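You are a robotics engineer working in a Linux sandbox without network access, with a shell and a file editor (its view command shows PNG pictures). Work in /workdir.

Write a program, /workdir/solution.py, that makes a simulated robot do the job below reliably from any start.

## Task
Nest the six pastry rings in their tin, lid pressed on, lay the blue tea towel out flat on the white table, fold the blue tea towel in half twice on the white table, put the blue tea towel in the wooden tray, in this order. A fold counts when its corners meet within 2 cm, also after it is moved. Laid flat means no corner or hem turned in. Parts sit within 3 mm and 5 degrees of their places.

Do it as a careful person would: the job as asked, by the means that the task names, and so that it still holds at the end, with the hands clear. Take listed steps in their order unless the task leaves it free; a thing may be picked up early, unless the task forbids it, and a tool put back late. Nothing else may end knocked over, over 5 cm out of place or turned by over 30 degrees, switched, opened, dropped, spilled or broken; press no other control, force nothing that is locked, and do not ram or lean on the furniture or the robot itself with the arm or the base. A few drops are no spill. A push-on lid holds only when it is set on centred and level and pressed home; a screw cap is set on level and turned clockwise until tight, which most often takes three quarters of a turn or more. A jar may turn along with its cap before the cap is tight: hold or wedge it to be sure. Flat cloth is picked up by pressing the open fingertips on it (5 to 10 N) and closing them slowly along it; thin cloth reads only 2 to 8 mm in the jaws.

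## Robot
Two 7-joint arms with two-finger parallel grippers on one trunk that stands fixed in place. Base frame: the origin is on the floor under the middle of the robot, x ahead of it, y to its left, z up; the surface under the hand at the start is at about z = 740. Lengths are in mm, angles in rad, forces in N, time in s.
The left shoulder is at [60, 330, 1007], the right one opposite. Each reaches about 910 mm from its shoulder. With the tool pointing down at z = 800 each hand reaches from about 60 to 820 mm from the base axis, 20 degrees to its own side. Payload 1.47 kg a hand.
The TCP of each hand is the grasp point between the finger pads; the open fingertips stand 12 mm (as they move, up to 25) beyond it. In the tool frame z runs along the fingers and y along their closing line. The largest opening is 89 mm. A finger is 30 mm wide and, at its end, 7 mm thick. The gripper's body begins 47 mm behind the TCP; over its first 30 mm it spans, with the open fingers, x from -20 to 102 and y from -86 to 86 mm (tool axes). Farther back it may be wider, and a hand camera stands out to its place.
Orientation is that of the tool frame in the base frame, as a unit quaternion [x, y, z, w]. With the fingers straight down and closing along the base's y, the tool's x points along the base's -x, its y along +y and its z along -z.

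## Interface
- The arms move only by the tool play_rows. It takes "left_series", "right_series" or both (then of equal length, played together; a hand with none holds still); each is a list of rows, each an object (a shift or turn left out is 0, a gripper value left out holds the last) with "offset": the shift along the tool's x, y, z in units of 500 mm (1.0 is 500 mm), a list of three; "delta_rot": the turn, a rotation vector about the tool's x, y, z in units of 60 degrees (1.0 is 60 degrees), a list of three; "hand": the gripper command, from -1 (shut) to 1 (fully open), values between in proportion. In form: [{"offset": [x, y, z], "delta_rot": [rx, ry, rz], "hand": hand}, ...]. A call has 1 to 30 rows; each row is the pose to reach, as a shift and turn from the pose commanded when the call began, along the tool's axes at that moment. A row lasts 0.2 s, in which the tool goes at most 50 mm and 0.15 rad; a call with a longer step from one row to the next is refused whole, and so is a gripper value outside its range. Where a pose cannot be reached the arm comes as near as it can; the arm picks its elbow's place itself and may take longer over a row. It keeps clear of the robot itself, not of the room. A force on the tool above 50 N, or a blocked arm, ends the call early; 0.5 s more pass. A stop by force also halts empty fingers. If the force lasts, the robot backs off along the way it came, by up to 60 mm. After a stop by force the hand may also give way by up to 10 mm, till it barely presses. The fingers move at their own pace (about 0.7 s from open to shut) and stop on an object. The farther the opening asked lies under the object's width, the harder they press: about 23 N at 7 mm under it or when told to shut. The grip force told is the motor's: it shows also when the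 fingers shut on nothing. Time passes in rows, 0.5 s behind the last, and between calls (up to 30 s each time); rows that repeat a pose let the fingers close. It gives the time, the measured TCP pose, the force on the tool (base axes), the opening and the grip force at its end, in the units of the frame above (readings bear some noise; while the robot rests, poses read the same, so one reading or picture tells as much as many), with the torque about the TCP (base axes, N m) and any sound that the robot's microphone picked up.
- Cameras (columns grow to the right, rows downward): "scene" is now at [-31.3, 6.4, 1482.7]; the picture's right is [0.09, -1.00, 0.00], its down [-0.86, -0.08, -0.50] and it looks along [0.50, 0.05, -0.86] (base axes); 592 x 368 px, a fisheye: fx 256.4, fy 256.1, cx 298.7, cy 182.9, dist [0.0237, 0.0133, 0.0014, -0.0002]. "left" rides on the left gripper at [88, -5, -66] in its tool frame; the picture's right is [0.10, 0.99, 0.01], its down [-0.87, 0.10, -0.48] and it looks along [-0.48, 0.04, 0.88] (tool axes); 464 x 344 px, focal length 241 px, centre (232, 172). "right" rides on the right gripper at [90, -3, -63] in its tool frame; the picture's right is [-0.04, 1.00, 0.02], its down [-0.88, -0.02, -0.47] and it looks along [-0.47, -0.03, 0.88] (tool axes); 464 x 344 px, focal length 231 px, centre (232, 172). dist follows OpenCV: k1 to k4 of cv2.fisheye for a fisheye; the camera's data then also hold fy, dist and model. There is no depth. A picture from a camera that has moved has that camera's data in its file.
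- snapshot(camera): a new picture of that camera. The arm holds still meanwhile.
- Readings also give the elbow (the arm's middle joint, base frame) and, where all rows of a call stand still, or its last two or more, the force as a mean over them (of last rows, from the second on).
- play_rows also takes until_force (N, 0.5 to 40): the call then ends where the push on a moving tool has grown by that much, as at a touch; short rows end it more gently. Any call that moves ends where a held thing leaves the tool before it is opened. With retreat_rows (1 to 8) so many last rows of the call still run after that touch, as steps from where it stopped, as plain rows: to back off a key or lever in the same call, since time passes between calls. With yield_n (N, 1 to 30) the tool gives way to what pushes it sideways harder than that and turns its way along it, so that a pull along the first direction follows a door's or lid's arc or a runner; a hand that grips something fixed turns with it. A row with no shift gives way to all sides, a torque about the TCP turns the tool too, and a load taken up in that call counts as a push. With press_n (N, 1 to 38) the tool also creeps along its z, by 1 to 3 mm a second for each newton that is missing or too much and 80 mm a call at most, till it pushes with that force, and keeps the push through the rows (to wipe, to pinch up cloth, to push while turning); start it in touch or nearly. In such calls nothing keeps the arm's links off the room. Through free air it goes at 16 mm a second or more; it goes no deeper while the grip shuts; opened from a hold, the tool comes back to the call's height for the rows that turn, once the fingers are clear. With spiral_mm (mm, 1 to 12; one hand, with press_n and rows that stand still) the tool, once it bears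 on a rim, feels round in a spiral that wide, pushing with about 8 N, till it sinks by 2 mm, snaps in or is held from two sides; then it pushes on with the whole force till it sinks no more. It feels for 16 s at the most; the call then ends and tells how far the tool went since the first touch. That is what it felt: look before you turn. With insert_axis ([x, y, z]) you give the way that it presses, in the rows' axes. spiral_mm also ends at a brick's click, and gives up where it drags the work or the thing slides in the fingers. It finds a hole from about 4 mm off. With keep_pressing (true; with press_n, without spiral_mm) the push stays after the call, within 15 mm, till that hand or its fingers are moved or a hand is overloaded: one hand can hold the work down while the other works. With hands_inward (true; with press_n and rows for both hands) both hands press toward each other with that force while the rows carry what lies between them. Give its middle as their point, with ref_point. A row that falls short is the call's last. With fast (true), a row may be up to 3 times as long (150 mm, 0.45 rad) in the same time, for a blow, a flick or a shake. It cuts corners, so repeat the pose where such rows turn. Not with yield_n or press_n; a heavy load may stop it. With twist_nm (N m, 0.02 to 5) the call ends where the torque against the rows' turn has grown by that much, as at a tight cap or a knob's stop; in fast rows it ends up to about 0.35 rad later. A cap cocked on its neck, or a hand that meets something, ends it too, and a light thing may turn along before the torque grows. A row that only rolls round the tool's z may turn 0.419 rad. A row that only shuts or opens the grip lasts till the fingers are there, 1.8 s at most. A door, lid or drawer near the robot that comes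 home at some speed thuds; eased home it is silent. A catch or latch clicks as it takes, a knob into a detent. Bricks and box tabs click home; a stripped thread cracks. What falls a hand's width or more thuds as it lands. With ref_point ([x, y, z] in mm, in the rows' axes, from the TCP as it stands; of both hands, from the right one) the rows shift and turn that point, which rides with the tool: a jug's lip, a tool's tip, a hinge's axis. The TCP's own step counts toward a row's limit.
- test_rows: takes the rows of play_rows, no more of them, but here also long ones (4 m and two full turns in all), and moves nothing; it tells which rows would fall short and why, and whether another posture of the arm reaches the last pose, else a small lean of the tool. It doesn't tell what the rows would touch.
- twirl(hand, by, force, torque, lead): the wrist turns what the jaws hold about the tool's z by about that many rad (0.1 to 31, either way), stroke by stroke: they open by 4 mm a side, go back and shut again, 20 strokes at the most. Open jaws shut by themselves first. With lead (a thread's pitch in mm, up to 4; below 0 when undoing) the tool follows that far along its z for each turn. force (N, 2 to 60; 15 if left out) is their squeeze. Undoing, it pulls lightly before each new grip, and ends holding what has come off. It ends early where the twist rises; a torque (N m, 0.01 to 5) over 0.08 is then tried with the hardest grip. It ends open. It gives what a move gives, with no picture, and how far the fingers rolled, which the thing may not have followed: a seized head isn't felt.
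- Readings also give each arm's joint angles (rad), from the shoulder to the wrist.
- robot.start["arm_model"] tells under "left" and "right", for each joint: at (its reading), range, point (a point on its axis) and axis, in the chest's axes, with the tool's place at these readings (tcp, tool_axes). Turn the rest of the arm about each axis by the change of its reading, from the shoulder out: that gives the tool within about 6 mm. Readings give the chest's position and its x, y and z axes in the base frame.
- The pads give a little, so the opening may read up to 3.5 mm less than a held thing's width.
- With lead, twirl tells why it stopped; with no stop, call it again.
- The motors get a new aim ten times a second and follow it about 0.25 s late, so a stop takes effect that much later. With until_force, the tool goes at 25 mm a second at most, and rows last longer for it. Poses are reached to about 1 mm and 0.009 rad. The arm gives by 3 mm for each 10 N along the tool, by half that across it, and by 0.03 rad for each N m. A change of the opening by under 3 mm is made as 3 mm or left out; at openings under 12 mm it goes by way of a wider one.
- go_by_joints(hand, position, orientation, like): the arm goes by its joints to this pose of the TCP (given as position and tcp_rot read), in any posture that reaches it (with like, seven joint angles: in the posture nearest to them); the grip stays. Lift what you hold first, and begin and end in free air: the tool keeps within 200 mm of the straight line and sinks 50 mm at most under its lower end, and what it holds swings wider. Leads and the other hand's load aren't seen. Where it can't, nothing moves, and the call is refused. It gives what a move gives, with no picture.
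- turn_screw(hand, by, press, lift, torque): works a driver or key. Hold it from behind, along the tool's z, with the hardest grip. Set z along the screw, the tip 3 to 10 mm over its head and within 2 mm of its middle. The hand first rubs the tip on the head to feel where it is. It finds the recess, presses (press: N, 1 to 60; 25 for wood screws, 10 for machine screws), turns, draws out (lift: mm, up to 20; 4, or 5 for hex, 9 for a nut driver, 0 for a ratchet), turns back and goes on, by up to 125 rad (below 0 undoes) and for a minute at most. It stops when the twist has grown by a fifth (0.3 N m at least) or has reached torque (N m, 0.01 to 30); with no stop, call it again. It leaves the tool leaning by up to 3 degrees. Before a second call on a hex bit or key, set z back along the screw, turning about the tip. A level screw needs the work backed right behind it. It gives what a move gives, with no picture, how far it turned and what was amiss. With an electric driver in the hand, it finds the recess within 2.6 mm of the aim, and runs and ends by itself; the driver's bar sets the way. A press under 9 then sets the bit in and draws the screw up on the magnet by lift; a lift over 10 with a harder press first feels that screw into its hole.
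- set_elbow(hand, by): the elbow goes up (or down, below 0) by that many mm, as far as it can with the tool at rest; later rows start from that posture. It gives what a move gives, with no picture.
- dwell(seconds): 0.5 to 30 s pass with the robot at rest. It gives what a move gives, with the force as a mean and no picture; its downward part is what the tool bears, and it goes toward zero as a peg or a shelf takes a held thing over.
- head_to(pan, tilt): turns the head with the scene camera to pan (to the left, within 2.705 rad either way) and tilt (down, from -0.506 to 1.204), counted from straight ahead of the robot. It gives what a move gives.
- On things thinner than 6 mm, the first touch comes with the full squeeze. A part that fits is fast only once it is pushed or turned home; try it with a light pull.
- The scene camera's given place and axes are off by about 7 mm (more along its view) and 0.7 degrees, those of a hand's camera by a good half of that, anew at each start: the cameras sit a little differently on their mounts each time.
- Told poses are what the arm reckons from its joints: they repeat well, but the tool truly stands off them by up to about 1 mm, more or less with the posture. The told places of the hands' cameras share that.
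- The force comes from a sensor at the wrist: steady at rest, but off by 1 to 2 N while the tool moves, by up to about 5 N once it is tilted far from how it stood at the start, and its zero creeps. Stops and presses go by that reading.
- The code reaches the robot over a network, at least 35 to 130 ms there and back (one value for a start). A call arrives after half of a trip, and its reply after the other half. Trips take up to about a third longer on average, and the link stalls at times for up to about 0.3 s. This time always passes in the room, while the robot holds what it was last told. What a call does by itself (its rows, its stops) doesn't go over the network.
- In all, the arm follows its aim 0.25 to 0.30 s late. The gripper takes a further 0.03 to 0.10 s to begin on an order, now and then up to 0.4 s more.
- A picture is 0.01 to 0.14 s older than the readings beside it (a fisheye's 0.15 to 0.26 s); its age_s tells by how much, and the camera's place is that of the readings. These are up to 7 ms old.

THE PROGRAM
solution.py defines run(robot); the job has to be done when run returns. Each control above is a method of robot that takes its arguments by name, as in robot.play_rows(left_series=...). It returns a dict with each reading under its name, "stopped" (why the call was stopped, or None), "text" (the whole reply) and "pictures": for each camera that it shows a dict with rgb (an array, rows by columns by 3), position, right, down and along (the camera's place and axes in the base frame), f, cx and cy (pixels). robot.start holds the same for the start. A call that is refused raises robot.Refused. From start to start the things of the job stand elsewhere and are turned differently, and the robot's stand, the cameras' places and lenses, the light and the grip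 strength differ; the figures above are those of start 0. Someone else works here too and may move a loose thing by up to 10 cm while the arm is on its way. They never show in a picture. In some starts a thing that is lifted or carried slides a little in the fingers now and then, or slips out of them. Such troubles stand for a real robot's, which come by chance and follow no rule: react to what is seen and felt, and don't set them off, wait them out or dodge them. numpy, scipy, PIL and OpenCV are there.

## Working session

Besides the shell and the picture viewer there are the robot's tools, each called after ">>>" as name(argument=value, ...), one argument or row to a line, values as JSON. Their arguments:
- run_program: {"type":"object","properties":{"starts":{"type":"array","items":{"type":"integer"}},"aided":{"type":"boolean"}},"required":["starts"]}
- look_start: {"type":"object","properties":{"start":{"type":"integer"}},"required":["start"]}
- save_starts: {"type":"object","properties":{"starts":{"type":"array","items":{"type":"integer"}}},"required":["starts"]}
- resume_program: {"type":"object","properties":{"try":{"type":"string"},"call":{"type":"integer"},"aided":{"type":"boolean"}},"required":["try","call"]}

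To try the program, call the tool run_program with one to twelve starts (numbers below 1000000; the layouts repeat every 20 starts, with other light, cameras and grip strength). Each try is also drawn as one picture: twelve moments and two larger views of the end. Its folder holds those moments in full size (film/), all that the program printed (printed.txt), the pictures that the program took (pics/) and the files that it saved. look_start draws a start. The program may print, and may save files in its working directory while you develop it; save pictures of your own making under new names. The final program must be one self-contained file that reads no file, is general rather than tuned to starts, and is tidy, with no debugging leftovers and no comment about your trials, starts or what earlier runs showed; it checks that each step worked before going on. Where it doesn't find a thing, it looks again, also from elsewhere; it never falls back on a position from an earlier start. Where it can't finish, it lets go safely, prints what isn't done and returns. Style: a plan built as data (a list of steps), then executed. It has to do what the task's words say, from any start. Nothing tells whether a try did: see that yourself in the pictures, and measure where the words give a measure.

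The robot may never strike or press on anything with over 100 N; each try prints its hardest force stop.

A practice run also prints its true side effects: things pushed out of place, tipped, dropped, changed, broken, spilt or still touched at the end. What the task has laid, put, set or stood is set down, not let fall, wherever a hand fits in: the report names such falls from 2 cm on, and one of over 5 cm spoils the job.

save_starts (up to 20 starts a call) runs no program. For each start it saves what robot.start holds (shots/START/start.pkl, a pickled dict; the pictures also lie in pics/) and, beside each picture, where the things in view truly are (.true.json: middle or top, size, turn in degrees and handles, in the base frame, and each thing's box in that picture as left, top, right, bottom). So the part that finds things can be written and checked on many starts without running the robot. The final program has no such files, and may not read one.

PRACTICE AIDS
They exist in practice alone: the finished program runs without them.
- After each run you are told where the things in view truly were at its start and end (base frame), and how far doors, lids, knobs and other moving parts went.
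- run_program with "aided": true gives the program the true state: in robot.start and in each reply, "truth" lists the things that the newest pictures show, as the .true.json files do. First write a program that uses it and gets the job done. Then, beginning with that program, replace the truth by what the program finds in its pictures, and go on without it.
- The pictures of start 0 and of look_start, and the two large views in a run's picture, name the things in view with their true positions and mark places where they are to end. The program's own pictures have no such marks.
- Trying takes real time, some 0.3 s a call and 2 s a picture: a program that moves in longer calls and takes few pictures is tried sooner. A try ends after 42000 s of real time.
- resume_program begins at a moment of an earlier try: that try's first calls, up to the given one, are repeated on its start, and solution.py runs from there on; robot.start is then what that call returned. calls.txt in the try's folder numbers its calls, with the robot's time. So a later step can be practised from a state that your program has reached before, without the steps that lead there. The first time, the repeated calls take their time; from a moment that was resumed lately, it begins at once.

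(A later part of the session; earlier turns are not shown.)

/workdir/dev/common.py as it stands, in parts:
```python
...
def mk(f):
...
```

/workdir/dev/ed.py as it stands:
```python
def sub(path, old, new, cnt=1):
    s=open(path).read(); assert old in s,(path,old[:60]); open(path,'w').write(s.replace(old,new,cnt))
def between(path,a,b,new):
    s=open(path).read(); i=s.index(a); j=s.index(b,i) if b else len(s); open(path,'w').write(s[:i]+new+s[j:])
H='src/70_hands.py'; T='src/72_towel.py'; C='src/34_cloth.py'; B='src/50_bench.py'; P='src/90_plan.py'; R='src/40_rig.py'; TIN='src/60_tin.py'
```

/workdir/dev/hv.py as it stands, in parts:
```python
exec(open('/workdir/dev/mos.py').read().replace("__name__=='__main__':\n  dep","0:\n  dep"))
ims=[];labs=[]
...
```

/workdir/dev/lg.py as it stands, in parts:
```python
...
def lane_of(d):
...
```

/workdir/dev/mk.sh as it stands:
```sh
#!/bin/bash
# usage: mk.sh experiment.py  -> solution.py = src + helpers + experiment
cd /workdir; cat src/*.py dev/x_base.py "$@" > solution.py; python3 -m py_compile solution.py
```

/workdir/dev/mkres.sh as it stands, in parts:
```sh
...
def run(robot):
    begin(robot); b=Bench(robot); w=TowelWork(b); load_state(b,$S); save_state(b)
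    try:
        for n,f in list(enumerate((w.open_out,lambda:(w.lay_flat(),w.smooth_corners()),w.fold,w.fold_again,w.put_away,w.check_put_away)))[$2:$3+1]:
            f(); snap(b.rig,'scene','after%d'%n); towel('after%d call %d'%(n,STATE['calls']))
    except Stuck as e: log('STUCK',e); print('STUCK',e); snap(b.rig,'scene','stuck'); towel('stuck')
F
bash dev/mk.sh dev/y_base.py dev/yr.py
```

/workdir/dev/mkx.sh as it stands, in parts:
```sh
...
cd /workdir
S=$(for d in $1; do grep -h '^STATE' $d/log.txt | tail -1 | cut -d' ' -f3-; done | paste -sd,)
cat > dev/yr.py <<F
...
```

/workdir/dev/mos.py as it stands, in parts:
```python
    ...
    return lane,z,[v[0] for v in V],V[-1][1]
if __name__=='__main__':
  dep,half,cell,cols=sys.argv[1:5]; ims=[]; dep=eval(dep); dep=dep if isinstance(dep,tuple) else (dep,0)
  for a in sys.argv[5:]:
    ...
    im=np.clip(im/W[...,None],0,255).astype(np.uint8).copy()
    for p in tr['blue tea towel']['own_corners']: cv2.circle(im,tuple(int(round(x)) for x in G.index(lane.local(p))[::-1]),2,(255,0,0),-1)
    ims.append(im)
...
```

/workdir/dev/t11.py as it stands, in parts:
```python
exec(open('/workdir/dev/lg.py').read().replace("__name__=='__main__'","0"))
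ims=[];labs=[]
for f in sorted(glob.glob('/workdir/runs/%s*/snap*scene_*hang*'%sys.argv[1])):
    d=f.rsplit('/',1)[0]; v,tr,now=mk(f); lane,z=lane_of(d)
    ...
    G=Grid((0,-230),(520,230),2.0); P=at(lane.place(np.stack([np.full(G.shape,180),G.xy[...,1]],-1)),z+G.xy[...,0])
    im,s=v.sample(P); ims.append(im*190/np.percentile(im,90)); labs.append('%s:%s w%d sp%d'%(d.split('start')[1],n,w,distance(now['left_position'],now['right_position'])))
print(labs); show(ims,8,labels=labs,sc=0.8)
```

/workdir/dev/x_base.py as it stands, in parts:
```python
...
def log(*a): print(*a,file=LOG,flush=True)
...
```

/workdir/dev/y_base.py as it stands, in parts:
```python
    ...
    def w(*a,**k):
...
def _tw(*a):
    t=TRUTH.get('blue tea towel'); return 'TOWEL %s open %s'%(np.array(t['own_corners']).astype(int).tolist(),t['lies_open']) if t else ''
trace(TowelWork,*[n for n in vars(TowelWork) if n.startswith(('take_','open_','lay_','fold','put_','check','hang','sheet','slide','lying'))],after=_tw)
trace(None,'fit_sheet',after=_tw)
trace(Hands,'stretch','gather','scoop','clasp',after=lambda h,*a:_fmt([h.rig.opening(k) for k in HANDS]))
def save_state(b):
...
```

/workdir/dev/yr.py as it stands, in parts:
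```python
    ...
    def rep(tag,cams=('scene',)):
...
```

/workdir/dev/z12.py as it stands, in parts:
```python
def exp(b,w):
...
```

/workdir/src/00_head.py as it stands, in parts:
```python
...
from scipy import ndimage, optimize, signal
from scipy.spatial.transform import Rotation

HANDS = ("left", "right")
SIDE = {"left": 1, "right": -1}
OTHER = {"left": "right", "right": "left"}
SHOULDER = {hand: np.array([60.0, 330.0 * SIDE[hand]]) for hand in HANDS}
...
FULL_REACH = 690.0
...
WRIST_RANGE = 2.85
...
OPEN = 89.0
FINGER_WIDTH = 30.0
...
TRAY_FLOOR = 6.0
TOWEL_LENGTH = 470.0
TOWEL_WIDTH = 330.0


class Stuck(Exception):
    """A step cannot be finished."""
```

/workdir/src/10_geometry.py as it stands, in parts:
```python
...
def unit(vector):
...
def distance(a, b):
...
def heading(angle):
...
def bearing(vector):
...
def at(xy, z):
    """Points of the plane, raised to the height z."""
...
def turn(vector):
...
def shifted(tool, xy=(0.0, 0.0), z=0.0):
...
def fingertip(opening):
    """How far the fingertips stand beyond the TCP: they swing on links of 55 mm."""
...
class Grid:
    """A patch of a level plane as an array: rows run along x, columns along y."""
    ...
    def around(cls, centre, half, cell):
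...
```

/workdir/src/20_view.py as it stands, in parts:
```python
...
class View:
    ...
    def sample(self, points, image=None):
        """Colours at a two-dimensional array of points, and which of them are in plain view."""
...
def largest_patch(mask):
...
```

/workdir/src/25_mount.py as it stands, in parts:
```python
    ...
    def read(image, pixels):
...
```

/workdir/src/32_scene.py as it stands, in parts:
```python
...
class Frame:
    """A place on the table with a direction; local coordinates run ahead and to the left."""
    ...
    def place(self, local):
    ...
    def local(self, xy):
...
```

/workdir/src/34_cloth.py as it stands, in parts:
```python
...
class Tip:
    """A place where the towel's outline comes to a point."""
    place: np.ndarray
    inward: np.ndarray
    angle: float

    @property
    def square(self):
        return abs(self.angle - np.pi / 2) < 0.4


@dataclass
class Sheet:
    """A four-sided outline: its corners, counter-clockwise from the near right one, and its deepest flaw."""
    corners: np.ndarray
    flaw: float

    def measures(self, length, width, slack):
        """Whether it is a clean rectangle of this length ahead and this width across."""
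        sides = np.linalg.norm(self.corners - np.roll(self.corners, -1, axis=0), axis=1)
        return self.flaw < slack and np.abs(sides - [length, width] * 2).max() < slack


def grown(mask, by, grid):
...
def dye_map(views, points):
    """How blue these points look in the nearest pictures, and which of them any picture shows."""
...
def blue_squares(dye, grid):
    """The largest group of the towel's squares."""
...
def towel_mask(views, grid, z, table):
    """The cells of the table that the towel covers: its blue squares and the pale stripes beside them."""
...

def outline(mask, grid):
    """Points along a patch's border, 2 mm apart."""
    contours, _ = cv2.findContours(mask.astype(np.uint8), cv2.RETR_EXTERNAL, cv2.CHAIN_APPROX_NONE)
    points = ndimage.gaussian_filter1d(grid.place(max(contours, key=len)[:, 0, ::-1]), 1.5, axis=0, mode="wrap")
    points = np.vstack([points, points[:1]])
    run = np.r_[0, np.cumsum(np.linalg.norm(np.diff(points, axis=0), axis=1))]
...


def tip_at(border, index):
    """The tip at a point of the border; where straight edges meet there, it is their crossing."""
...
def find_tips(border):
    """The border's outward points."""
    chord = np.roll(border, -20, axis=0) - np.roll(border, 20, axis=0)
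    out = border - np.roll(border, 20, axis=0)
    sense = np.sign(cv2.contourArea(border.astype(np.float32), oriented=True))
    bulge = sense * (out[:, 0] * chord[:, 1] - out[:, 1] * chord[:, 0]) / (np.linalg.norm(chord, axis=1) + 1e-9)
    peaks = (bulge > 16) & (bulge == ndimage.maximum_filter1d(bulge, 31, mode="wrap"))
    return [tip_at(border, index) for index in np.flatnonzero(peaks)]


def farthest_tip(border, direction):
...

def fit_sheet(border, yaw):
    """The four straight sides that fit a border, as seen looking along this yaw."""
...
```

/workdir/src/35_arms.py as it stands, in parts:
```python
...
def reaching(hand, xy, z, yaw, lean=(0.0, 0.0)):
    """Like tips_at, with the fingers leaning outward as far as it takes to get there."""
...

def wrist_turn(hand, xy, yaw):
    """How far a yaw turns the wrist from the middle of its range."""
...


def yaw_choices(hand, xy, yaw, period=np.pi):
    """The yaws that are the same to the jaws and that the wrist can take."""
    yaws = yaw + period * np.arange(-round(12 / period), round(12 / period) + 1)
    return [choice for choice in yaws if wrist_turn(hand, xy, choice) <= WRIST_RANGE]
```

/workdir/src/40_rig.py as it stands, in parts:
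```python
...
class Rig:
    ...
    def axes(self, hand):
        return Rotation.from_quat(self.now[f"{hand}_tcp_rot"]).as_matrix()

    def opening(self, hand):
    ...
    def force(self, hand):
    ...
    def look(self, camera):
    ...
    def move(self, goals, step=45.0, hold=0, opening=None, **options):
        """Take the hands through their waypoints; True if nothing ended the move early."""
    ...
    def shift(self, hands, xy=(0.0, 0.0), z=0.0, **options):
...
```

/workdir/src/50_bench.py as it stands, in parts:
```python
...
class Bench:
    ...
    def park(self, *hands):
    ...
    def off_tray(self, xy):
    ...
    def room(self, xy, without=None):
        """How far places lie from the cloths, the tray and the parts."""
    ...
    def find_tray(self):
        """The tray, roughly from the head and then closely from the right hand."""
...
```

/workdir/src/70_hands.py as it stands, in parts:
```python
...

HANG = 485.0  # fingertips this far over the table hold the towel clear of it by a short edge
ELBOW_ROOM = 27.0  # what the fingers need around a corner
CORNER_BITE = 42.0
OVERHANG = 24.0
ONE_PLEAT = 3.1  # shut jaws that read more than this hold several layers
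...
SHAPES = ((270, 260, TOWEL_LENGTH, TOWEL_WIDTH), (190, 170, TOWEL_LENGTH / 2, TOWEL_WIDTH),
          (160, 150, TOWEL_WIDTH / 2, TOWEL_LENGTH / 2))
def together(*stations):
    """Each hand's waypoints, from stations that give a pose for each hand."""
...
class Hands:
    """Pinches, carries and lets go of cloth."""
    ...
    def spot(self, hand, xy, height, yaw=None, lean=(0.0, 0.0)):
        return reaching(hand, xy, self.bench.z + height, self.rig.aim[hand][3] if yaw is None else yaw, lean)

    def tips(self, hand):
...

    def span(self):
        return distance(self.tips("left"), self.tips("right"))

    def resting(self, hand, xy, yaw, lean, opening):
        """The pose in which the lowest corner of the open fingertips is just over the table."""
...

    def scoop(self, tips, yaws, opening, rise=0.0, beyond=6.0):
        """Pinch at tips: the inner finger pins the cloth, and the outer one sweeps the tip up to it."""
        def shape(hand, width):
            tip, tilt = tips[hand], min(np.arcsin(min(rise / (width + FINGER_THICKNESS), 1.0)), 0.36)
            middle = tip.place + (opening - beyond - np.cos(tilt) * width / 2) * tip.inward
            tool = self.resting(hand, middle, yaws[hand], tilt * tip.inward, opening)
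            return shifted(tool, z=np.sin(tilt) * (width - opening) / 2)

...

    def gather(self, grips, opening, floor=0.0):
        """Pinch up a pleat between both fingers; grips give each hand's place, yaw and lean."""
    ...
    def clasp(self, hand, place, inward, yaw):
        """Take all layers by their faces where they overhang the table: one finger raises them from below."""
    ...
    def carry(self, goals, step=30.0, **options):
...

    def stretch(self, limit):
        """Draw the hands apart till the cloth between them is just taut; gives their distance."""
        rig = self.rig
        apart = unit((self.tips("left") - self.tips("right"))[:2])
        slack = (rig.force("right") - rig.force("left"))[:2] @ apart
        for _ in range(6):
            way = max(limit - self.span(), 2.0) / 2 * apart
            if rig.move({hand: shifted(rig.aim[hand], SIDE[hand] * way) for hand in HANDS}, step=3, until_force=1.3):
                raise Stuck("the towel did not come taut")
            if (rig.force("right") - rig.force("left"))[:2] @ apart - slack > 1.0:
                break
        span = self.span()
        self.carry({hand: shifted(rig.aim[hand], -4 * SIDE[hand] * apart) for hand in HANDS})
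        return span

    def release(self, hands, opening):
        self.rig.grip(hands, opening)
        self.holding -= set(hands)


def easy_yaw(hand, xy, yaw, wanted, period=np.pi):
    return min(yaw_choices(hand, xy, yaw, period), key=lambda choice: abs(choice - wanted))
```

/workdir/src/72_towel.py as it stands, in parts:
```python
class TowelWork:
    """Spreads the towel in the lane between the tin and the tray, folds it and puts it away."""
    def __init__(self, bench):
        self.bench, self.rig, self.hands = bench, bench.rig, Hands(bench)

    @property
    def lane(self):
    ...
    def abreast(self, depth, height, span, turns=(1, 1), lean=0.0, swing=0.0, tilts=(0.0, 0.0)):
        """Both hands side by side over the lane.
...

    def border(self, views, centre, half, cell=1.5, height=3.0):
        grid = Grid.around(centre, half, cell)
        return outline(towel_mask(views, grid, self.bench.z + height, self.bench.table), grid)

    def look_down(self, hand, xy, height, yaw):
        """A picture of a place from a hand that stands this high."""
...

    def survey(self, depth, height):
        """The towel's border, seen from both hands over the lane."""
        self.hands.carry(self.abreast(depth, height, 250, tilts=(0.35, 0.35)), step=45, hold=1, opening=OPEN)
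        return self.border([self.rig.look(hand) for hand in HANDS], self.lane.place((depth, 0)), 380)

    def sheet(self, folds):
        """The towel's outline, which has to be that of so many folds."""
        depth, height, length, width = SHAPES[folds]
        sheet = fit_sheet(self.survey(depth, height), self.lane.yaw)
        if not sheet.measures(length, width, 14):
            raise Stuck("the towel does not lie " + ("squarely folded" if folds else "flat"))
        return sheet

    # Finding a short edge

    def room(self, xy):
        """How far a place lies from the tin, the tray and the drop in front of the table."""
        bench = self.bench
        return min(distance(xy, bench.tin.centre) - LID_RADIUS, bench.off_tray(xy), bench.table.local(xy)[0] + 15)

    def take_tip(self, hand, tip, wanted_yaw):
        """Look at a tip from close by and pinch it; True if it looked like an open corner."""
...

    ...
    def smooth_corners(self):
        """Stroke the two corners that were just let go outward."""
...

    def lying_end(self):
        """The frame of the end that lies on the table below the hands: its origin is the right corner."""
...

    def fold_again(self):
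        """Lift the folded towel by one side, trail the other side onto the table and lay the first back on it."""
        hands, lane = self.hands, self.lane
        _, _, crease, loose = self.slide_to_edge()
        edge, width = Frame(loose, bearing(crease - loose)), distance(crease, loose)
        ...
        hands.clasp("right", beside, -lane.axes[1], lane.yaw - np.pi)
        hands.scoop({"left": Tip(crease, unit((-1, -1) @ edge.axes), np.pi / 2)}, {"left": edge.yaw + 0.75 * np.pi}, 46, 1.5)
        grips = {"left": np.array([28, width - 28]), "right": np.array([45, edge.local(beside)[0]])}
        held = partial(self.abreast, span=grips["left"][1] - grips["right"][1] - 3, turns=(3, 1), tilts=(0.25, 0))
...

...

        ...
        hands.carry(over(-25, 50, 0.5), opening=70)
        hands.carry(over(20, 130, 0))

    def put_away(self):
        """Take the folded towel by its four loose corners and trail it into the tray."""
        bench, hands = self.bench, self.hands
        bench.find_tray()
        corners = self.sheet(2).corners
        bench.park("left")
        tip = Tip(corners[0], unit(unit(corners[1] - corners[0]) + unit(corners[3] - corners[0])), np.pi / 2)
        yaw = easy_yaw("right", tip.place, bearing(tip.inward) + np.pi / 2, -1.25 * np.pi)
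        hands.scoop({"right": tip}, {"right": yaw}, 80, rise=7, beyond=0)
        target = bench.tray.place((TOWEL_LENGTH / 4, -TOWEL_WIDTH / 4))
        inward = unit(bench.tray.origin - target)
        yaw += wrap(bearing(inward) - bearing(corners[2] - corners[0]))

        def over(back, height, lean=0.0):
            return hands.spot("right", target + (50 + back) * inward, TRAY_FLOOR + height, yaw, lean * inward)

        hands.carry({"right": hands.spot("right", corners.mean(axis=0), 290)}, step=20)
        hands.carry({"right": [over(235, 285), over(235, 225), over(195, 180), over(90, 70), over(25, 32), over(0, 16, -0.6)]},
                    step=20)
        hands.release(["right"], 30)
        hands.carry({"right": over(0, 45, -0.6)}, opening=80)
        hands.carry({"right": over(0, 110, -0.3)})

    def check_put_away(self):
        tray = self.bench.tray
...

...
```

View /workdir/view/a.png

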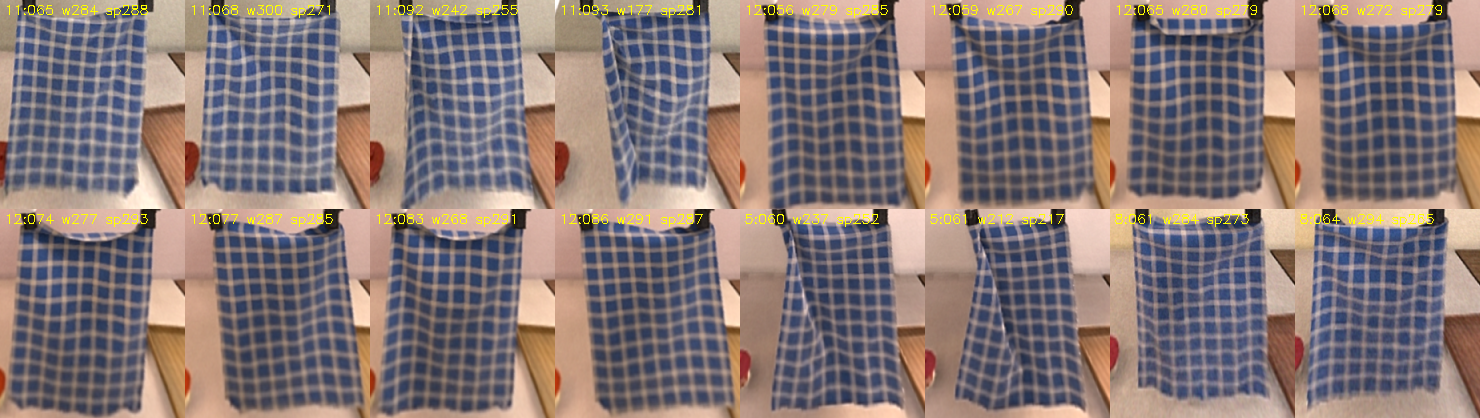

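```bash
cd /workdir && cp -r src src_bak057 && python3 - <<'E'
exec(open('dev/ed.py').read())
sub('src/00_head.py','TOWEL_WIDTH = 330.0\n','TOWEL_WIDTH = 330.0\nTOWEL_ROWS = 12  # of blue squares, each with a pale stripe on one side\nSTRIPE = 0.3  # the stripe\'s share of a row\n')
sub(C,'''def fit_sheet(''','''def corner_likeness(views, tip, z):
    """How well the outline and the squares at a tip match those of an open corner, up to 1."""
    grid = Grid.around(tip.place, 90, 1.5)
    dye, _ = dye_map(views, at(grid.xy, z))
    patch = Grid((-18, -18), (54, 54), 3.0).xy.reshape(-1, 2)
    patch = patch[patch.sum(axis=1) < 75]
    bands = [np.where((patch * TOWEL_ROWS / TOWEL_LENGTH + start) % 1 < STRIPE, 0.3, 1.0) * (patch > 0) for start in (0, STRIPE)]
    models = [first[:, 0] * second[:, 1] for first in bands for second in bands]
    places = Grid.around(tip.place, 12, 3.0).xy.reshape(-1, 1, 2)
    seen = np.vstack([grid.sample(dye, Frame(places, bearing(tip.inward) - np.pi / 4 + swing).place(patch))
                      for swing in np.linspace(-0.5, 0.5, 9)])
    return float(np.nan_to_num(1 - cdist(models, seen, "correlation")).max())


def edge_middles(views, corners, z):
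    """The middles of the flat towel's left and right edges, counted off on its rows of squares."""
    starts, ways = corners[[3, 0]], corners[[2, 1]] - corners[[3, 0]]
    run = (np.arange(20 * TOWEL_ROWS) + 0.5) / (20 * TOWEL_ROWS)
    dye, _ = dye_map(views, at(np.linspace(*(starts[:, None] + run[:, None] * ways[:, None]), 64), z))
    first_square = (1 - STRIPE) / 2 * np.sign(dye[:, 1:5].mean() - dye[:, -5:-1].mean())
    wave = np.exp(2j * np.pi * (TOWEL_ROWS * run - first_square)) * (np.abs(run - 0.5) < 2 / TOWEL_ROWS)
    ahead = np.angle([strip.mean(axis=0) @ wave for strip in (dye[2:10], dye[-10:-2])]) / (2 * np.pi * TOWEL_ROWS)
    return starts + (0.5 + ahead[:, None]) * ways


def fit_sheet(''')
sub('src/00_head.py','from scipy.spatial.transform','from scipy.spatial.distance import cdist\nfrom scipy.spatial.transform')
E
cat > dev/t12.py <<'E'
exec(open('/workdir/dev/mos.py').read().replace("__name__=='__main__':\n  dep","0:\n  dep"))
for d in sorted(glob.glob('/workdir/runs/0[345]*')):
    if not glob.glob(d+'/log.txt'): continue
    lane,z=lane_of(d)
    if lane is None: continue
    for f in sorted(glob.glob(d+'/snap*_left_*')):
        n=int(f.split('snap_')[1][:3]); g=glob.glob(d+'/snap_%03d_right*'%(n+1))
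        if not g: continue
        v,tr,now=mk(f); t=tr.get('blue tea towel')
        if not t or t['lies_open']<0.9 or now['left_position'][2]-z<230: continue
        V=[v,mk(g[0])[0]]; G=Grid.around(lane.place((270,0)),380,1.5)
        s=fit_sheet(outline(towel_mask(V,G,z+3,lane),G),lane.yaw); c=s.corners; T=np.array(t['own_corners'],float); T=T[cdist(c,T[:,:2]).argmin(1)]
        m=edge_middles(V,c,z+3); print(d[-11:],n,'pattern',lane.local(m)[:,0].round(1),'outline',lane.local((c[[3,0]]+c[[2,1]])/2)[:,0].round(1),'truth',lane.local((T[[3,0]]+T[[2,1]])/2)[:,0].round(1),(T[:,2]-z).round())
E
python3 dev/t12.py
```

```text
034_start10 4 pattern [277.6 291.9] outline [274.7 291.3] truth [273.1 289.7] [ 2. 12.  2.  2.]
036_start18 59 pattern [280.2 277.4] outline [280.2 275.8] truth [278.9 275.8] [1. 1. 1. 1.]
036_start18 61 pattern [280.2 277.4] outline [280.5 275.9] truth [278.9 275.8] [1. 1. 1. 1.]
051_start11 71 pattern [287.  282.7] outline [283.1 278.7] truth [291.2 281.5] [ 3. 17.  1. 13.]
051_start11 73 pattern [287.1 282.9] outline [282.9 279.3] truth [291.2 281.5] [ 3. 17.  1. 13.]
/051_start8 67 pattern [277.6 277.2] outline [276.8 277.1] truth [276.2 275.4] [10.  7.  0.  3.]
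/051_start8 69 pattern [277.6 277.2] outline [276.9 277. ] truth [276.2 275.4] [10.  7.  0.  3.]
/053_start8 2 pattern [277.7 277.3] outline [277.  276.7] truth [276.2 275.4] [10.  7.  0.  3.]
/056_start8 2 pattern [277.5 277.3] outline [276.8 277. ] truth [276.2 275.4] [10.  7.  0.  3.]
/057_start8 2 pattern [277.5 277.3] outline [276.8 277. ] truth [276.2 275.4] [10.  7.  0.  3.]
/057_start8 4 pattern [287.9 276.2] outline [288.3 279.4] truth [286.2 274.9] [5. 0. 0. 4.]
/057_start8 6 pattern [295.7 268.9] outline [292.6 276. ] truth [291.2 270.9] [4. 0. 0. 4.]
/057_start8 8 pattern [300.7 266.2] outline [296.8 274.6] truth [294.7 269.4] [4. 0. 0. 4.]
/057_start8 10 pattern [300.6 266.4] outline [296.4 275. ] truth [294.7 269.4] [4. 0. 0. 4.]
```

```bash
cd /workdir && python3 - <<'E'
exec(open('dev/ed.py').read())
A='src/35_arms.py'
between(A,'def wrist_turn','def yaw_choices','''def within_wrist(hand, xy, yaw):
    """The nearest yaw that the wrist can take at this place."""
    middle = bearing(np.subtract(xy[:2], SHOULDER[hand])) + SIDE[hand] * np.pi
    return float(np.clip(yaw, middle - WRIST_RANGE, middle + WRIST_RANGE))


''')
sub(A,'if wrist_turn(hand, xy, choice) <= WRIST_RANGE]','if within_wrist(hand, xy, choice) == choice]')
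sub(H,'''        return reaching(hand, xy, self.bench.z + height, self.rig.aim[hand][3] if yaw is None else yaw, lean)
''','''        yaw = within_wrist(hand, xy, self.rig.aim[hand][3] if yaw is None else yaw)
        return reaching(hand, xy, self.bench.z + height, yaw, lean)
''')
sub(H,'CORNER_BITE = 42.0\n','')
sub(H,'HANG = 485.0','HANG_DEPTH = 180.0\nHANG = 485.0')
between(H,'    def stretch','    def release','''    def stretch(self, limit):
        """Draw the hands this far apart, or till the cloth between them is just taut; gives their distance."""
        rig = self.rig
        apart = unit((self.tips("left") - self.tips("right"))[:2])
        slack = (rig.force("right") - rig.force("left"))[:2] @ apart
        for _ in range(6):
            way = max(limit - self.span(), 2.0) / 2 * apart
            if rig.move({hand: shifted(rig.aim[hand], SIDE[hand] * way) for hand in HANDS}, step=3, until_force=1.3):
                break
            if (rig.force("right") - rig.force("left"))[:2] @ apart - slack > 1.0:
                self.carry({hand: shifted(rig.aim[hand], -3.5 * SIDE[hand] * apart) for hand in HANDS})
                break
        return self.span()

    def press(self, tips, floor=0.0, pull=0.0):
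        """Stroke tips down with the shut fingers, press on them and draw them outward by `pull`."""
        def pads(inset, height=0.0):
            return {hand: shifted(self.resting(hand, tip.place + inset * tip.inward, self.across(hand, tip), (0.0, 0.0), 0),
                                  z=floor + height) for hand, tip in tips.items()}

        self.carry(together(pads(60, 50), pads(50, 3), pads(16)), step=25, opening=0)
        self.rig.move(together(*[pads(16)] * 6, *[pads(16 - pull)] * 3, pads(16 - pull / 2)), step=3, press_n=6)
        self.carry(pads(16 - pull / 2, 60))

''')
sub(H,'''    def span(self):''','''    def across(self, hand, tip, turned=1.0):
        """The yaw at which the jaws close along a tip's middle line, nearest to so many right angles of outward turn."""
        yaws = yaw_choices(hand, tip.place, bearing(tip.inward) + np.pi / 2)
        return min(yaws, key=lambda yaw: abs(yaw - SIDE[hand] * turned * np.pi / 2))

    def span(self):''')
between(H,'''

def easy_yaw''',None,'\n\n')
sub(H,'def scoop(self, tips, yaws, opening, rise=0.0, beyond=6.0):','def scoop(self, tips, turned, opening, rise=0.0):')
sub(H,'(opening - beyond - np.cos','(opening - 6 - np.cos')
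sub(H,'yaws[hand], tilt','self.across(hand, tip, turned), tilt')

sub(C,'''    def measures(''','''    @property
    def sides(self):
        return np.linalg.norm(self.corners - np.roll(self.corners, -1, axis=0), axis=1)

    def tip(self, index):
        corner = self.corners[index]
        return Tip(corner, unit(unit(self.corners[index - 1] - corner) + unit(self.corners[index - 3] - corner)), np.pi / 2)

    def measures(''')
sub(C,'''        sides = np.linalg.norm(self.corners - np.roll(self.corners, -1, axis=0), axis=1)
        return self.flaw < slack and np.abs(sides''','''        return self.flaw < slack and np.abs(self.sides''')

between(T,'    def survey','    # Finding a short edge','''    def survey(self, depth, height):
        """Pictures from both hands over the lane."""
        self.hands.carry(self.abreast(depth, height, 250, tilts=(0.35, 0.35)), step=45, hold=1, opening=OPEN)
        return [self.rig.look(hand) for hand in HANDS]

    def sheet(self, folds, slack=14.0):
        """The towel's outline in the lane, which has to be that of so many folds, and the pictures that show it."""
        depth, height, length, width = SHAPES[folds]
        views = self.survey(depth, height)
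        sheet = fit_sheet(self.border(views), self.lane.yaw)
        if not sheet.measures(length, width, slack) or self.bench.off_tray(sheet.corners).min() < 0:
            raise Stuck("the towel does not lie " + ("squarely folded" if folds else "flat"))
        return sheet, views

    def hanging(self, view, top, sideways, drops):
        """Where the towel shows in an upright plane: sideways from a point, and between two drops below it."""
        grid = Grid((-220, drops[0]), (220, drops[1]), 3.0)
        dye, _ = dye_map([view], top + grid.xy @ [at(sideways, 0), (0, 0, -1)])
        return grid.xy[~grown(~grown(blue_squares(dye, grid), 15, grid), 15, grid)]

''')
sub(T,'''    def border(self, views, centre, half, cell=1.5, height=3.0):
        grid = Grid.around(centre, half, cell)''','''    def border(self, views, centre=None, half=380.0, cell=1.5, height=3.0):
        grid = Grid.around(self.lane.place((250, 0)) if centre is None else centre, half, cell)''')
between(T,'    def take_tip(','    def lying_end','''    def take_tip(self, hand, tip, turned):
        """Look at a tip from close by and pinch it."""
        view = self.look_down(hand, tip.place, 125, self.hands.across(hand, tip, turned))
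        border = self.border([view], tip.place, 130, 1.0)
        outward = border @ -tip.inward - 3 * np.maximum(np.linalg.norm(border - tip.place, axis=1) - 30, 0)
        close = tip_at(border, int(outward.argmax()))
        if distance(close.place, tip.place) > 55 or self.room(close.place) < ELBOW_ROOM - 7:
            raise Stuck("the towel's tip was no longer in its place")
        self.hands.scoop({hand: close}, turned, 52)

    def take_any_tip(self, middle):
        """Pinch the tip that looks most like an open corner, or else the towel's middle; gives the hand."""
        bench = self.bench
        bench.park("left")
        views = [self.look_down("right", middle + (0, 10), 360, -np.pi / 2)]
        border = self.border(views, middle)

        def strain(tip, hand):
            return max(distance(tip.place, SHOULDER[hand]) - FULL_REACH, 0) - 0.02 * SIDE[hand] * self.lane.local(tip.place)[1]

        def merit(choice):
            tip = choice[0]
            misses = sum(distance(tip.place, place) < 40 for place in self.tried)
            return (1000 * corner_likeness(views, tip, bench.z + 3) - 0.4 * self.lane.local(tip.place)[0]
                    - strain(*choice) - 150 * misses)

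        choices = [(tip, min(HANDS, key=partial(strain, tip))) for tip in find_tips(border) if self.room(tip.place) > ELBOW_ROOM]
        if not choices:
            self.hands.gather({"right": (border.mean(axis=0), -np.pi / 2, (0.0, 0.0))}, 60, floor=TRAY_FLOOR + 5)
            return "right"
        tip, hand = max(choices, key=merit)
        self.tried.append(tip.place)
        bench.park(OTHER[hand])
        self.take_tip(hand, tip, 0)
        return hand

    def take_lowest_corner(self, hand):
        """Draw the lowest corner of the hanging towel out over the table and pinch it; gives how far it hung."""
        hands, lane, holder, side = self.hands, self.lane, OTHER[hand], SIDE[hand]

        def held(across, height):
            return hands.spot(holder, lane.place((140, side * across)), height, lane.yaw - 0.4 * side)

        hands.carry({holder: [hands.spot(holder, hands.tips(holder), 130), held(60, 600)]})
        self.tried.clear()
        top, yaw = hands.tips(holder), lane.yaw + side * 1.5 * np.pi
        hands.carry({hand: hands.spot(hand, top[:2] - 250 * heading(yaw), 240, yaw, 0.55 * heading(yaw))},
                    step=45, hold=2, opening=OPEN)
        length = self.hanging(self.rig.look(hand), top, lane.axes[0], (280, 560))[:, 1].max(initial=300)
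        hands.carry({holder: [held(140, length + 40), held(0, length - 40), held(-230, length - 215)]}, step=25)
        view = self.look_down(hand, lane.place((140, side * 90)), 250, yaw)
        tip = farthest_tip(self.border([view], lane.place((140, side * 60)), 250), side * lane.axes[1])
        if side * lane.local(tip.place)[1] < -30 or self.room(tip.place) < ELBOW_ROOM:
            raise Stuck("the towel's lowest corner did not come to lie in the open")
        self.take_tip(hand, tip, 2)
        return length

    def lay_loose_corners(self, length, freed):
        """Spread the hands, trail the towel's loose corners onto the table behind them, and free these hands."""
        hands, lane = self.hands, self.lane

        def ridge(depth, height, span, which=HANDS):
            return {hand: hands.spot(hand, lane.place((depth, SIDE[hand] * span / 2 - 20)), height) for hand in which}

        hands.carry(ridge(90, 350, hands.span()))
        span = hands.stretch(min(length - 25, 480))
        hands.carry(together(ridge(20, 350, span), ridge(100, 270, span), ridge(350, 125, span)), step=25)
        hands.carry(ridge(340, 35, min(span - 60, 300), freed))
        hands.release(freed, 50)
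        hands.carry(ridge(320, 170, 320, freed), step=45)

    def take_diagonal(self, middle):
        """Lay the towel's corners out in turn till one hand has an open one and the other the opposite one."""
        for _ in range(5):
            keeper = self.take_any_tip(middle)
            length = self.take_lowest_corner(OTHER[keeper])
            if length > TOWEL_LENGTH + 10 and self.rig.opening(keeper) < ONE_PLEAT:
                return keeper, length
            self.lay_loose_corners(length, HANDS)
            middle = self.lane.place((200, 0))
        raise Stuck("no corner of the towel was found")

    def take_next_corner(self, hand):
        """Pinch the loose corner that shares a short edge with the other hand's."""
        lane, held = self.lane, self.hands.tips(OTHER[hand])
        view = self.look_down(hand, lane.place((150, -40 * SIDE[hand])), 250, lane.yaw + SIDE[hand] * np.pi)

        def misfit(tip):
            return abs(distance(at(tip.place, self.bench.z), held) - TOWEL_WIDTH + 45) + 100 * abs(tip.angle - np.pi / 2)

        tips = [tip for tip in find_tips(self.border([view]))
                if lane.local(tip.place)[0] < 250 and self.room(tip.place) > ELBOW_ROOM and misfit(tip) < 75]
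        if not tips:
            raise Stuck("no short edge of the towel showed")
        self.take_tip(hand, min(tips, key=misfit), 1)

    def hang(self, span, limit, turns):
        """Raise the towel by two corners and draw them apart; gives the span at which to carry it."""
        self.hands.carry(self.abreast(HANG_DEPTH, HANG, span, turns))
        return self.hands.stretch(limit)

    def hanging_width(self):
        top = at(self.lane.place((HANG_DEPTH, 0)), self.bench.z + HANG)
        return len(self.hanging(self.rig.look("scene"), top, self.lane.axes[1], (90, 237))) * 9 / 150

    def take_short_edge(self, middle):
        """Get the towel to hang untwisted by a short edge; gives the hands' span and turns."""
        keeper, length = self.take_diagonal(middle)
        self.lay_loose_corners(length, [OTHER[keeper]])
        self.take_next_corner(OTHER[keeper])
        self.hands.carry(self.abreast(HANG_DEPTH, 220, 250, [0.5 if hand == keeper else 1 for hand in HANDS]))
        widths = {}
        for turned in (0.7, 3):
            turns = tuple(turned if hand == keeper else 1.2 for hand in HANDS)
            span = self.hang(235, 265, turns)
            widths[span, turns] = self.hanging_width()
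            if widths[span, turns] > TOWEL_WIDTH - 65:
                break
        span, turns = max(widths, key=widths.get)
        self.hands.carry(self.abreast(HANG_DEPTH, HANG, span, turns))
        return span, turns

    def take_corners(self, views, end):
        """Pinch both corners of the towel's far (1) or near (-1) end; False unless they lie open."""
        border = self.border(views)
        tips = {hand: farthest_tip(border, (end, SIDE[hand]) @ self.lane.axes) for hand in HANDS}
        if (abs(distance(tips["left"].place, tips["right"].place) - TOWEL_WIDTH + 12) > 24
                or not all(tip.square and self.room(tip.place) > ELBOW_ROOM for tip in tips.values())):
            return False
        self.hands.scoop(tips, 1, 44)
        return True

    def open_out(self):
        """Get hold of a short edge and trail the other one flat over the table."""
        self.bench.park(*HANDS)
        border = self.border([self.rig.look("scene")], half=600, cell=3.0)
        nearly_flat = cv2.contourArea(border.astype(np.float32)) > 0.8 * TOWEL_LENGTH * TOWEL_WIDTH
        if nearly_flat and self.take_corners(self.survey(120, 200), -1):
            span, turns = self.hang(265, 300, (1, 1)), (1, 1)
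        else:
            span, turns = self.take_short_edge(border.mean(axis=0))
        self.hands.carry(together(*[self.abreast(depth, height, span, turns) for depth, height in
                                    ((490, 475), (240, 360), (-30, 200), (130, 120), (130, 30))]))
        self.hands.release(HANDS, 50)
        self.hands.carry(self.abreast(130, 140, span, turns), step=45)

    # Laying out, folding and putting away

    def lay_flat(self):
        """Take the towel up by its far corners and draw it flat over the table's front edge."""
        hands = self.hands
        if not self.take_corners(self.survey(220, 200), 1):
            raise Stuck("the towel's far corners do not lie open")
        span = self.hang(265, 300, (1, 1))
        hands.carry(together(*[self.abreast(depth, height, span, (turned, turned), lean) for depth, height, turned, lean in (
            (-45, HANG, 1, 0), (-45, 420, 1, 0), (60, 370, 1, 0), (240, 180, 1, 0), (400, 50, 1.3, 0), (470, 16, 1.5, 0.4))]))
        hands.release(HANDS, 30)
        self.rig.shift(HANDS, z=35, opening=60)

    def square_up(self):
        """Press the corners flat by pairs, and draw out the shorter diagonal till the towel lies square."""
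        for round_ in range(3):
            sheet, _ = self.sheet(0, 30)
            pairs = sorted(({"left": sheet.tip(index + 2), "right": sheet.tip(index)} for index in (0, 1)),
                           key=lambda pair: distance(pair["left"].place, pair["right"].place))
            short, long = (distance(pair["left"].place, pair["right"].place) for pair in pairs)
            if round_ and long - short < 9 and sheet.flaw < 10:
                return
            if not round_ or sheet.flaw >= 10:
                self.hands.press(pairs[1])
            self.hands.press(pairs[0], pull=min(0.4 * (long - short), 9))

    def spread(self):
        self.open_out()
        self.lay_flat()
        self.square_up()

    def fold(self):
        """Lift the towel by the middles of its long edges and draw both halves over the front edge together."""
        hands, lane = self.hands, self.lane
        sheet, views = self.sheet(0)
        left, right = edge_middles(views, sheet.corners, self.bench.z + 3)
        lengthwise = bearing([-1, 1, 1, -1] @ sheet.corners)
        crease = Frame((left + right) / 2, (2 * lengthwise + bearing(left - right) - np.pi / 2) / 3)
        span, drop = distance(left, right) - 32, TOWEL_LENGTH / 2
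        hands.gather({hand: (crease.place((0, SIDE[hand] * span / 2)), crease.yaw + SIDE[hand] * np.pi / 2, (0.0, 0.0))
                      for hand in HANDS}, 46)
        held, end = partial(self.abreast, span=span - 3), drop + 75
        hands.carry({hand: shifted(self.rig.aim[hand], -2 * SIDE[hand] * crease.axes[1], drop - 20) for hand in HANDS})
        hands.carry(together(held(lane.local(crease.origin)[0], drop + 25), held(-45, drop + 25), held(-45, drop - 50),
                             held(40, drop - 75), held(end - 110, 55, lean=-0.2), held(end - 30, 25, lean=-0.5),
                             held(end, 12, lean=-0.5)), step=25)
        hands.release(HANDS, 26)
        hands.carry(together(held(end + 22, 52, lean=-0.5), held(end, 130)))

    def slide_to_edge(self, folds, across, turned):
        """Slide the folded towel till its open end overhangs the table; gives its corners."""
        hands, lane = self.hands, self.lane
        sheet, _ = self.sheet(folds)
        start = Frame(sheet.corners[[0, 3]].mean(axis=0), bearing(sheet.corners[3] - sheet.corners[0]) - np.pi / 2)
        length, width = SHAPES[folds][2:]

        def pads(frame, height):
            return {hand: shifted(hands.resting(hand, frame.place((length / 2 - 7, SIDE[hand] * (width / 2 - 30))),
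                                                frame.yaw + SIDE[hand] * turned * np.pi / 2, (0.0, 0.0), 50), z=height)
                    for hand in HANDS}

        hands.carry(together(pads(start, 60), pads(start, 3 * folds)), opening=50)
        self.rig.move(together(*[pads(start, 3 * folds)] * 3, pads(Frame(lane.place((-OVERHANG - 3, across)), lane.yaw), 3 * folds)),
                      step=12, press_n=3)
        self.rig.shift(HANDS, z=60)
        corners = fit_sheet(self.border(self.survey(110, 170)), lane.yaw).corners
        for near, far, side in ((0, 1, 0), (3, 2, 2)):
            corners[near] = corners[far] + sheet.sides[side] * unit(corners[near] - corners[far])
            if abs(lane.local(corners[near])[0] + OVERHANG) > 12:
                raise Stuck("the towel did not slide to the table's edge")
        return corners

''')
sub(T,'Hands(bench)\n','Hands(bench)\n        self.tried = []  # the tips at which the towel, as it lies, did not come up\n')
sub(T,'self.slide_to_edge()','self.slide_to_edge(1, -10, 1)')
sub(T,'{"left": edge.yaw + 0.75 * np.pi}, 46, 1.5)','1.5, 46, 1.5)')
sub(T,'''{"left": np.array([28, width - 28]), "right": np.array([45, edge.local(beside)[0]])}''','''{"left": np.array([22, width - 31]), "right": np.array([37, edge.local(beside)[0] - 3])}''')
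between(T,'''        hands.carry(over(20, 130, 0))''','    def check_put_away','''        hands.carry(over(20, 130, 0))
        hands.press({"right": Tip(end.origin, unit((1, 1) @ end.axes), np.pi / 2)}, floor=9)

    def put_away(self):
        """Take the folded towel by its four loose corners and trail it into the tray."""
        bench, hands, lane = self.bench, self.hands, self.lane
        loose = self.slide_to_edge(2, 80, 3)[0]
        bench.find_tray()
        hands.carry({"right": hands.spot("right", loose, 130, lane.yaw - np.pi)}, step=45)
        hands.clasp("right", lane.place((-FINGER_WIDTH / 2 - 4, lane.local(loose)[1])), lane.axes[1], lane.yaw - np.pi)
        tray = bench.tray
        corner = tray.place((-TOWEL_LENGTH / 4, TOWEL_WIDTH / 4))

        def over(back, height, lean=0.0):
            place = corner + (37, -8) @ tray.axes + back * unit(tray.origin - corner)
            return hands.spot("right", place, TRAY_FLOOR + height, tray.yaw - 1.5 * np.pi, lean * tray.axes[0])

        hands.carry({"right": hands.spot("right", loose + (90, 110) @ lane.axes, 290)}, step=20)
        hands.carry({"right": [over(235, 290), over(235, 230), over(195, 185), over(90, 80, 0.2), over(25, 42, 0.4)]}, step=20)
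        hands.carry({"right": over(0, 20, 0.5)}, step=10, hold=1)
        hands.release(["right"], 30)
        hands.carry({"right": shifted(over(0, 50, 0.5), -25 * tray.axes[0])}, opening=70)
        hands.carry({"right": over(20, 110)})
        hands.press({"right": Tip(corner, unit((1, -1) @ tray.axes), np.pi / 2)}, floor=TRAY_FLOOR + 9)

''')
sub(C,'np.roll(border, -20, axis=0) - np.roll(border, 20, axis=0)','np.roll(border, -15, axis=0) - np.roll(border, 15, axis=0)')
sub(C,'border - np.roll(border, 20, axis=0)','border - np.roll(border, 15, axis=0)')
sub(C,'(bulge > 16) & (bulge == ndimage.maximum_filter1d(bulge, 31','(bulge > 10) & (bulge == ndimage.maximum_filter1d(bulge, 25')
sub('dev/mkres.sh','w.smooth_corners()','w.square_up()')
sub('dev/y_base.py',"'hang','sheet'","'hang','square','sheet'")
sub('dev/y_base.py',"'clasp',","'clasp','press',")
E
cat src/*.py > /tmp/s.py && python3 -m pyflakes /tmp/s.py; python3 -m py_compile /tmp/s.py; grep -n "easy_yaw\|wrist_turn\|CORNER_BITE" src/*.py
cat > dev/t11b.py <<'E'
exec(open('/workdir/dev/lg.py').read().replace("__name__=='__main__'","0"))
for f in sorted(glob.glob('/workdir/runs/%s*/snap*scene_*hang*'%sys.argv[1])):
    d=f.rsplit('/',1)[0]; v,tr,now=mk(f); lane,z=lane_of(d)
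    print(d.split('start')[1],f.split('snap_')[1][:3],int(len(TowelWork.hanging(None,v,at(lane.place((180,0)),z+HANG),lane.axes[1],(90,237)))*9/150),end=' | ')
E
python3 dev/t11b.py 051
```

```text
11 065 271 | 11 068 299 | 11 092 241 | 11 093 138 | 12 056 262 | 12 059 263 | 12 065 282 | 12 068 267 | 12 074 237 | 12 077 270 | 12 083 267 | 12 086 298 | 5 060 215 | 5 061 211 | 8 061 277 | 8 064 272 | 
python3.13: No module named pyflakes
```

```bash
cd /workdir && python3 - <<'E'
exec(open('dev/ed.py').read())
between(T,'    def hanging(self','    # Finding a short edge','')
sub(C,'def outline(','''def hanging_mask(view, top, sideways, grid):
    """The cells of an upright plane that the towel covers; the grid runs sideways and down from a point."""
    dye = ndimage.uniform_filter(dye_map([view], top + grid.xy @ [at(sideways, 0), (0, 0, -1)])[0], 5)
    return largest_patch(ndimage.grey_closing(dye, 7) > max(0.15, 0.3 * np.percentile(dye, 99)))


def outline(''')
sub(T,'''        length = self.hanging(self.rig.look(hand), top, lane.axes[0], (280, 560))[:, 1].max(initial=300)
''','''        plane = Grid((-160, 280), (160, 560), 3.0)
        length = plane.xy[hanging_mask(self.rig.look(hand), top, lane.axes[0], plane), 1].max(initial=300)
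''')
between(T,'        top = at(self.lane.place((HANG_DEPTH','    def take_short_edge','''        top, plane = at(self.lane.place((HANG_DEPTH, 0)), self.bench.z + HANG), Grid((-220, 90), (220, 240), 3.0)
        return hanging_mask(self.rig.look("scene"), top, self.lane.axes[1], plane).sum(axis=0).mean() * plane.cell

''')
E
cat > dev/t11b.py <<'E'
exec(open('/workdir/dev/lg.py').read().replace("__name__=='__main__'","0"))
for f in sorted(glob.glob('/workdir/runs/%s*/snap*scene_*hang*'%sys.argv[1])):
    d=f.rsplit('/',1)[0]; v,tr,now=mk(f); lane,z=lane_of(d); G=Grid((-220, 90), (220, 240), 3.0)
    print(d.split('start')[1],f.split('snap_')[1][:3],int(hanging_mask(v,at(lane.place((180,0)),z+HANG),lane.axes[1],G).sum(0).mean()*3),end=' | ')
print()
for f in sorted(glob.glob('/workdir/runs/%s*/snap*hanging_length*'%sys.argv[1])):
    d=f.rsplit('/',1)[0]; v,tr,now=mk(f); lane,z=lane_of(d); G=Grid((-160, 280), (160, 560), 3.0); h='left' if '_right_' in f else 'right'
    top=np.array(now[h+'_position'])+fingertip(0)*Rotation.from_quat(now[h+'_tcp_rot']).as_matrix()[:,2]
    print(int(G.xy[hanging_mask(v,top,lane.axes[0],G),1].max(initial=300)),int(G.xy[blue_squares(dye_map([v],top+G.xy@[at(lane.axes[0],0),(0,0,-1)])[0],G),1].max(initial=300)),int(top[2]-np.array(tr['blue tea towel']['own_corners'])[:,2].min()) if 'blue tea towel' in tr else '',end=' | ')
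E
python3 dev/t11b.py 051
```

```text
11 065 313 | 11 068 327 | 11 092 276 | 11 093 236 | 12 056 326 | 12 059 329 | 12 065 326 | 12 068 330 | 12 074 325 | 12 077 328 | 12 083 323 | 12 086 334 | 5 060 269 | 5 061 247 | 8 061 318 | 8 064 329 | 
385 379 392 | 406 403 463 | 511 508 546 | 463 439 545 | 517 502 549 | 535 532 511 | 514 505 550 | 559 559 556 | 526 526 541 | 430 424 440 | 559 547 583 | 379 376 423 | 496 493 544 | 433 430 444 | 433 427 476 | 463 457 483 | 532 529 553 | 
```

```bash
cd /workdir && python3 - <<'E'
exec(open('dev/ed.py').read())
sub(T,'TOWEL_WIDTH - 65','TOWEL_WIDTH - 32')
E
cat > dev/z13.py <<'E'
def exp(b,w):
    for n in ('clasp','release','press'):
        def mk(f,n=n):
            def g(self,*a,**k):
                if n=='release': rep('before'+n,('right',))
                r=f(self,*a,**k); rep(n,('right',)); return r
            return g
        setattr(Hands,n,mk(getattr(Hands,n)))
    w.square_up(); rep('squared',())
    w.fold(); w.sheet(1); rep('folded',())
    w.fold_again(); w.sheet(2); rep('folded2',())
    w.put_away(); w.check_put_away(); rep('away',())
E
bash dev/mkx.sh runs/051_start8 dev/z13.py
```

```text
(no output)
```

>>> resume_program(
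  try="051_start8",
  call=268,
  aided=true,
)

```text
start 8: the program ran to its end; ended at 672 s after 87 calls; force stops 0; side effects: none; picture: runs/058_start8/film.png
truly, at the start (base frame, mm): smallest pastry ring middle [474.0, 29.0, 749.0], turned -151.0 degrees; very small pastry ring middle [306.0, 112.0, 749.0], turned 53.0 degrees; small pastry ring middle [300.0, -129.0, 749.0], turned 176.0 degrees; medium pastry ring middle [362.0, 27.0, 749.0], turned 71.0 degrees; large pastry ring middle [490.0, -241.0, 749.0], turned -107.0 degrees; largest pastry ring middle [308.0, -233.0, 749.0], turned 128.0 degrees; tin lid middle [352.0, 178.0, 748.0], turned 179.0 degrees; blue tea towel middle [499.0, -67.0, 759.0], its own corners [[614.0, 8.0, 740.0], [578.0, -75.0, 742.0], [382.0, -146.0, 735.0], [582.0, -14.0, 783.0]], 16% lying open; white table top [566.0, 264.0, 734.0], turned -90.0 degrees; linen tray top [441.0, -435.0, 740.0], turned -87.0 degrees; ring tin middle [479.0, 169.0, 753.0], turned -139.0 degrees; green t-shirt middle [456.0, 444.0, 763.0], its own corners (two of the hem, then the upper outer ends) [[508.0, 386.0, 736.0], [419.0, 423.0, 736.0], [519.0, 503.0, 736.0], [503.0, 461.0, 771.0]], the middle of its top edge [492.0, 469.0, 764.0], 22% lying open; wooden tray middle [441.0, -435.0, 749.0], turned -87.0 degrees
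truly, at the end (base frame, mm): tin lid middle [481.0, 170.0, 779.0], turned 179.0 degrees; blue tea towel middle [282.0, -11.0, 739.0], its own corners [[201.0, -121.0, 745.0], [205.0, -120.0, 734.0], [197.0, -116.0, 726.0], [206.0, -121.0, 744.0]], 26% lying open; white table top [566.0, 264.0, 734.0], turned -90.0 degrees; linen tray top [441.0, -435.0, 740.0], turned -87.0 degrees; green t-shirt middle [456.0, 444.0, 763.0], its own corners (two of the hem, then the upper outer ends) [[508.0, 386.0, 736.0], [419.0, 423.0, 736.0], [519.0, 503.0, 736.0], [503.0, 461.0, 771.0]], the middle of its top edge [492.0, 469.0, 764.0], 22% lying open; ring tin middle [481.0, 170.0, 753.0], turned -139.0 degrees; wooden tray middle [441.0, -435.0, 749.0], turned -87.0 degrees
press #8 s4 42,175,3 46,-152,9 508,-169,4 512,155,0 0.0/0.0
press #12 s5 44,176,3 41,-156,5 509,-168,4 516,161,0 0.0/0.0
squared #15 s7 44,176,3 41,-156,5 509,-168,4 516,161,0 
beforerelease #25 s10 92,169,9 92,-162,7 92,-169,5 92,163,8 2.3/2.3
release #27 s11 93,170,9 92,-162,7 92,-169,5 93,163,8 
folded #31 s13 93,170,9 92,-162,7 92,-169,5 93,163,8 
clasp #47 s18 -14,143,40 -26,-161,-25 -14,-169,-32 -16,138,30 2.7
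beforerelease #58 s21 111,-92,52 95,-103,7 84,-98,0 116,-98,42 2.3/2.7
release #60 s22 105,-92,44 96,-103,7 84,-99,1 110,-96,36 
press #66 s23 91,-103,13 95,-104,5 83,-99,1 96,-103,11 0.0
folded2 #69 s25 91,-103,13 95,-104,5 83,-99,1 96,-103,11 
STUCK an arm did not get to its place
stuck #87 s32 -22,-32,10 -18,-31,-1 -26,-27,-9 -17,-32,9
```

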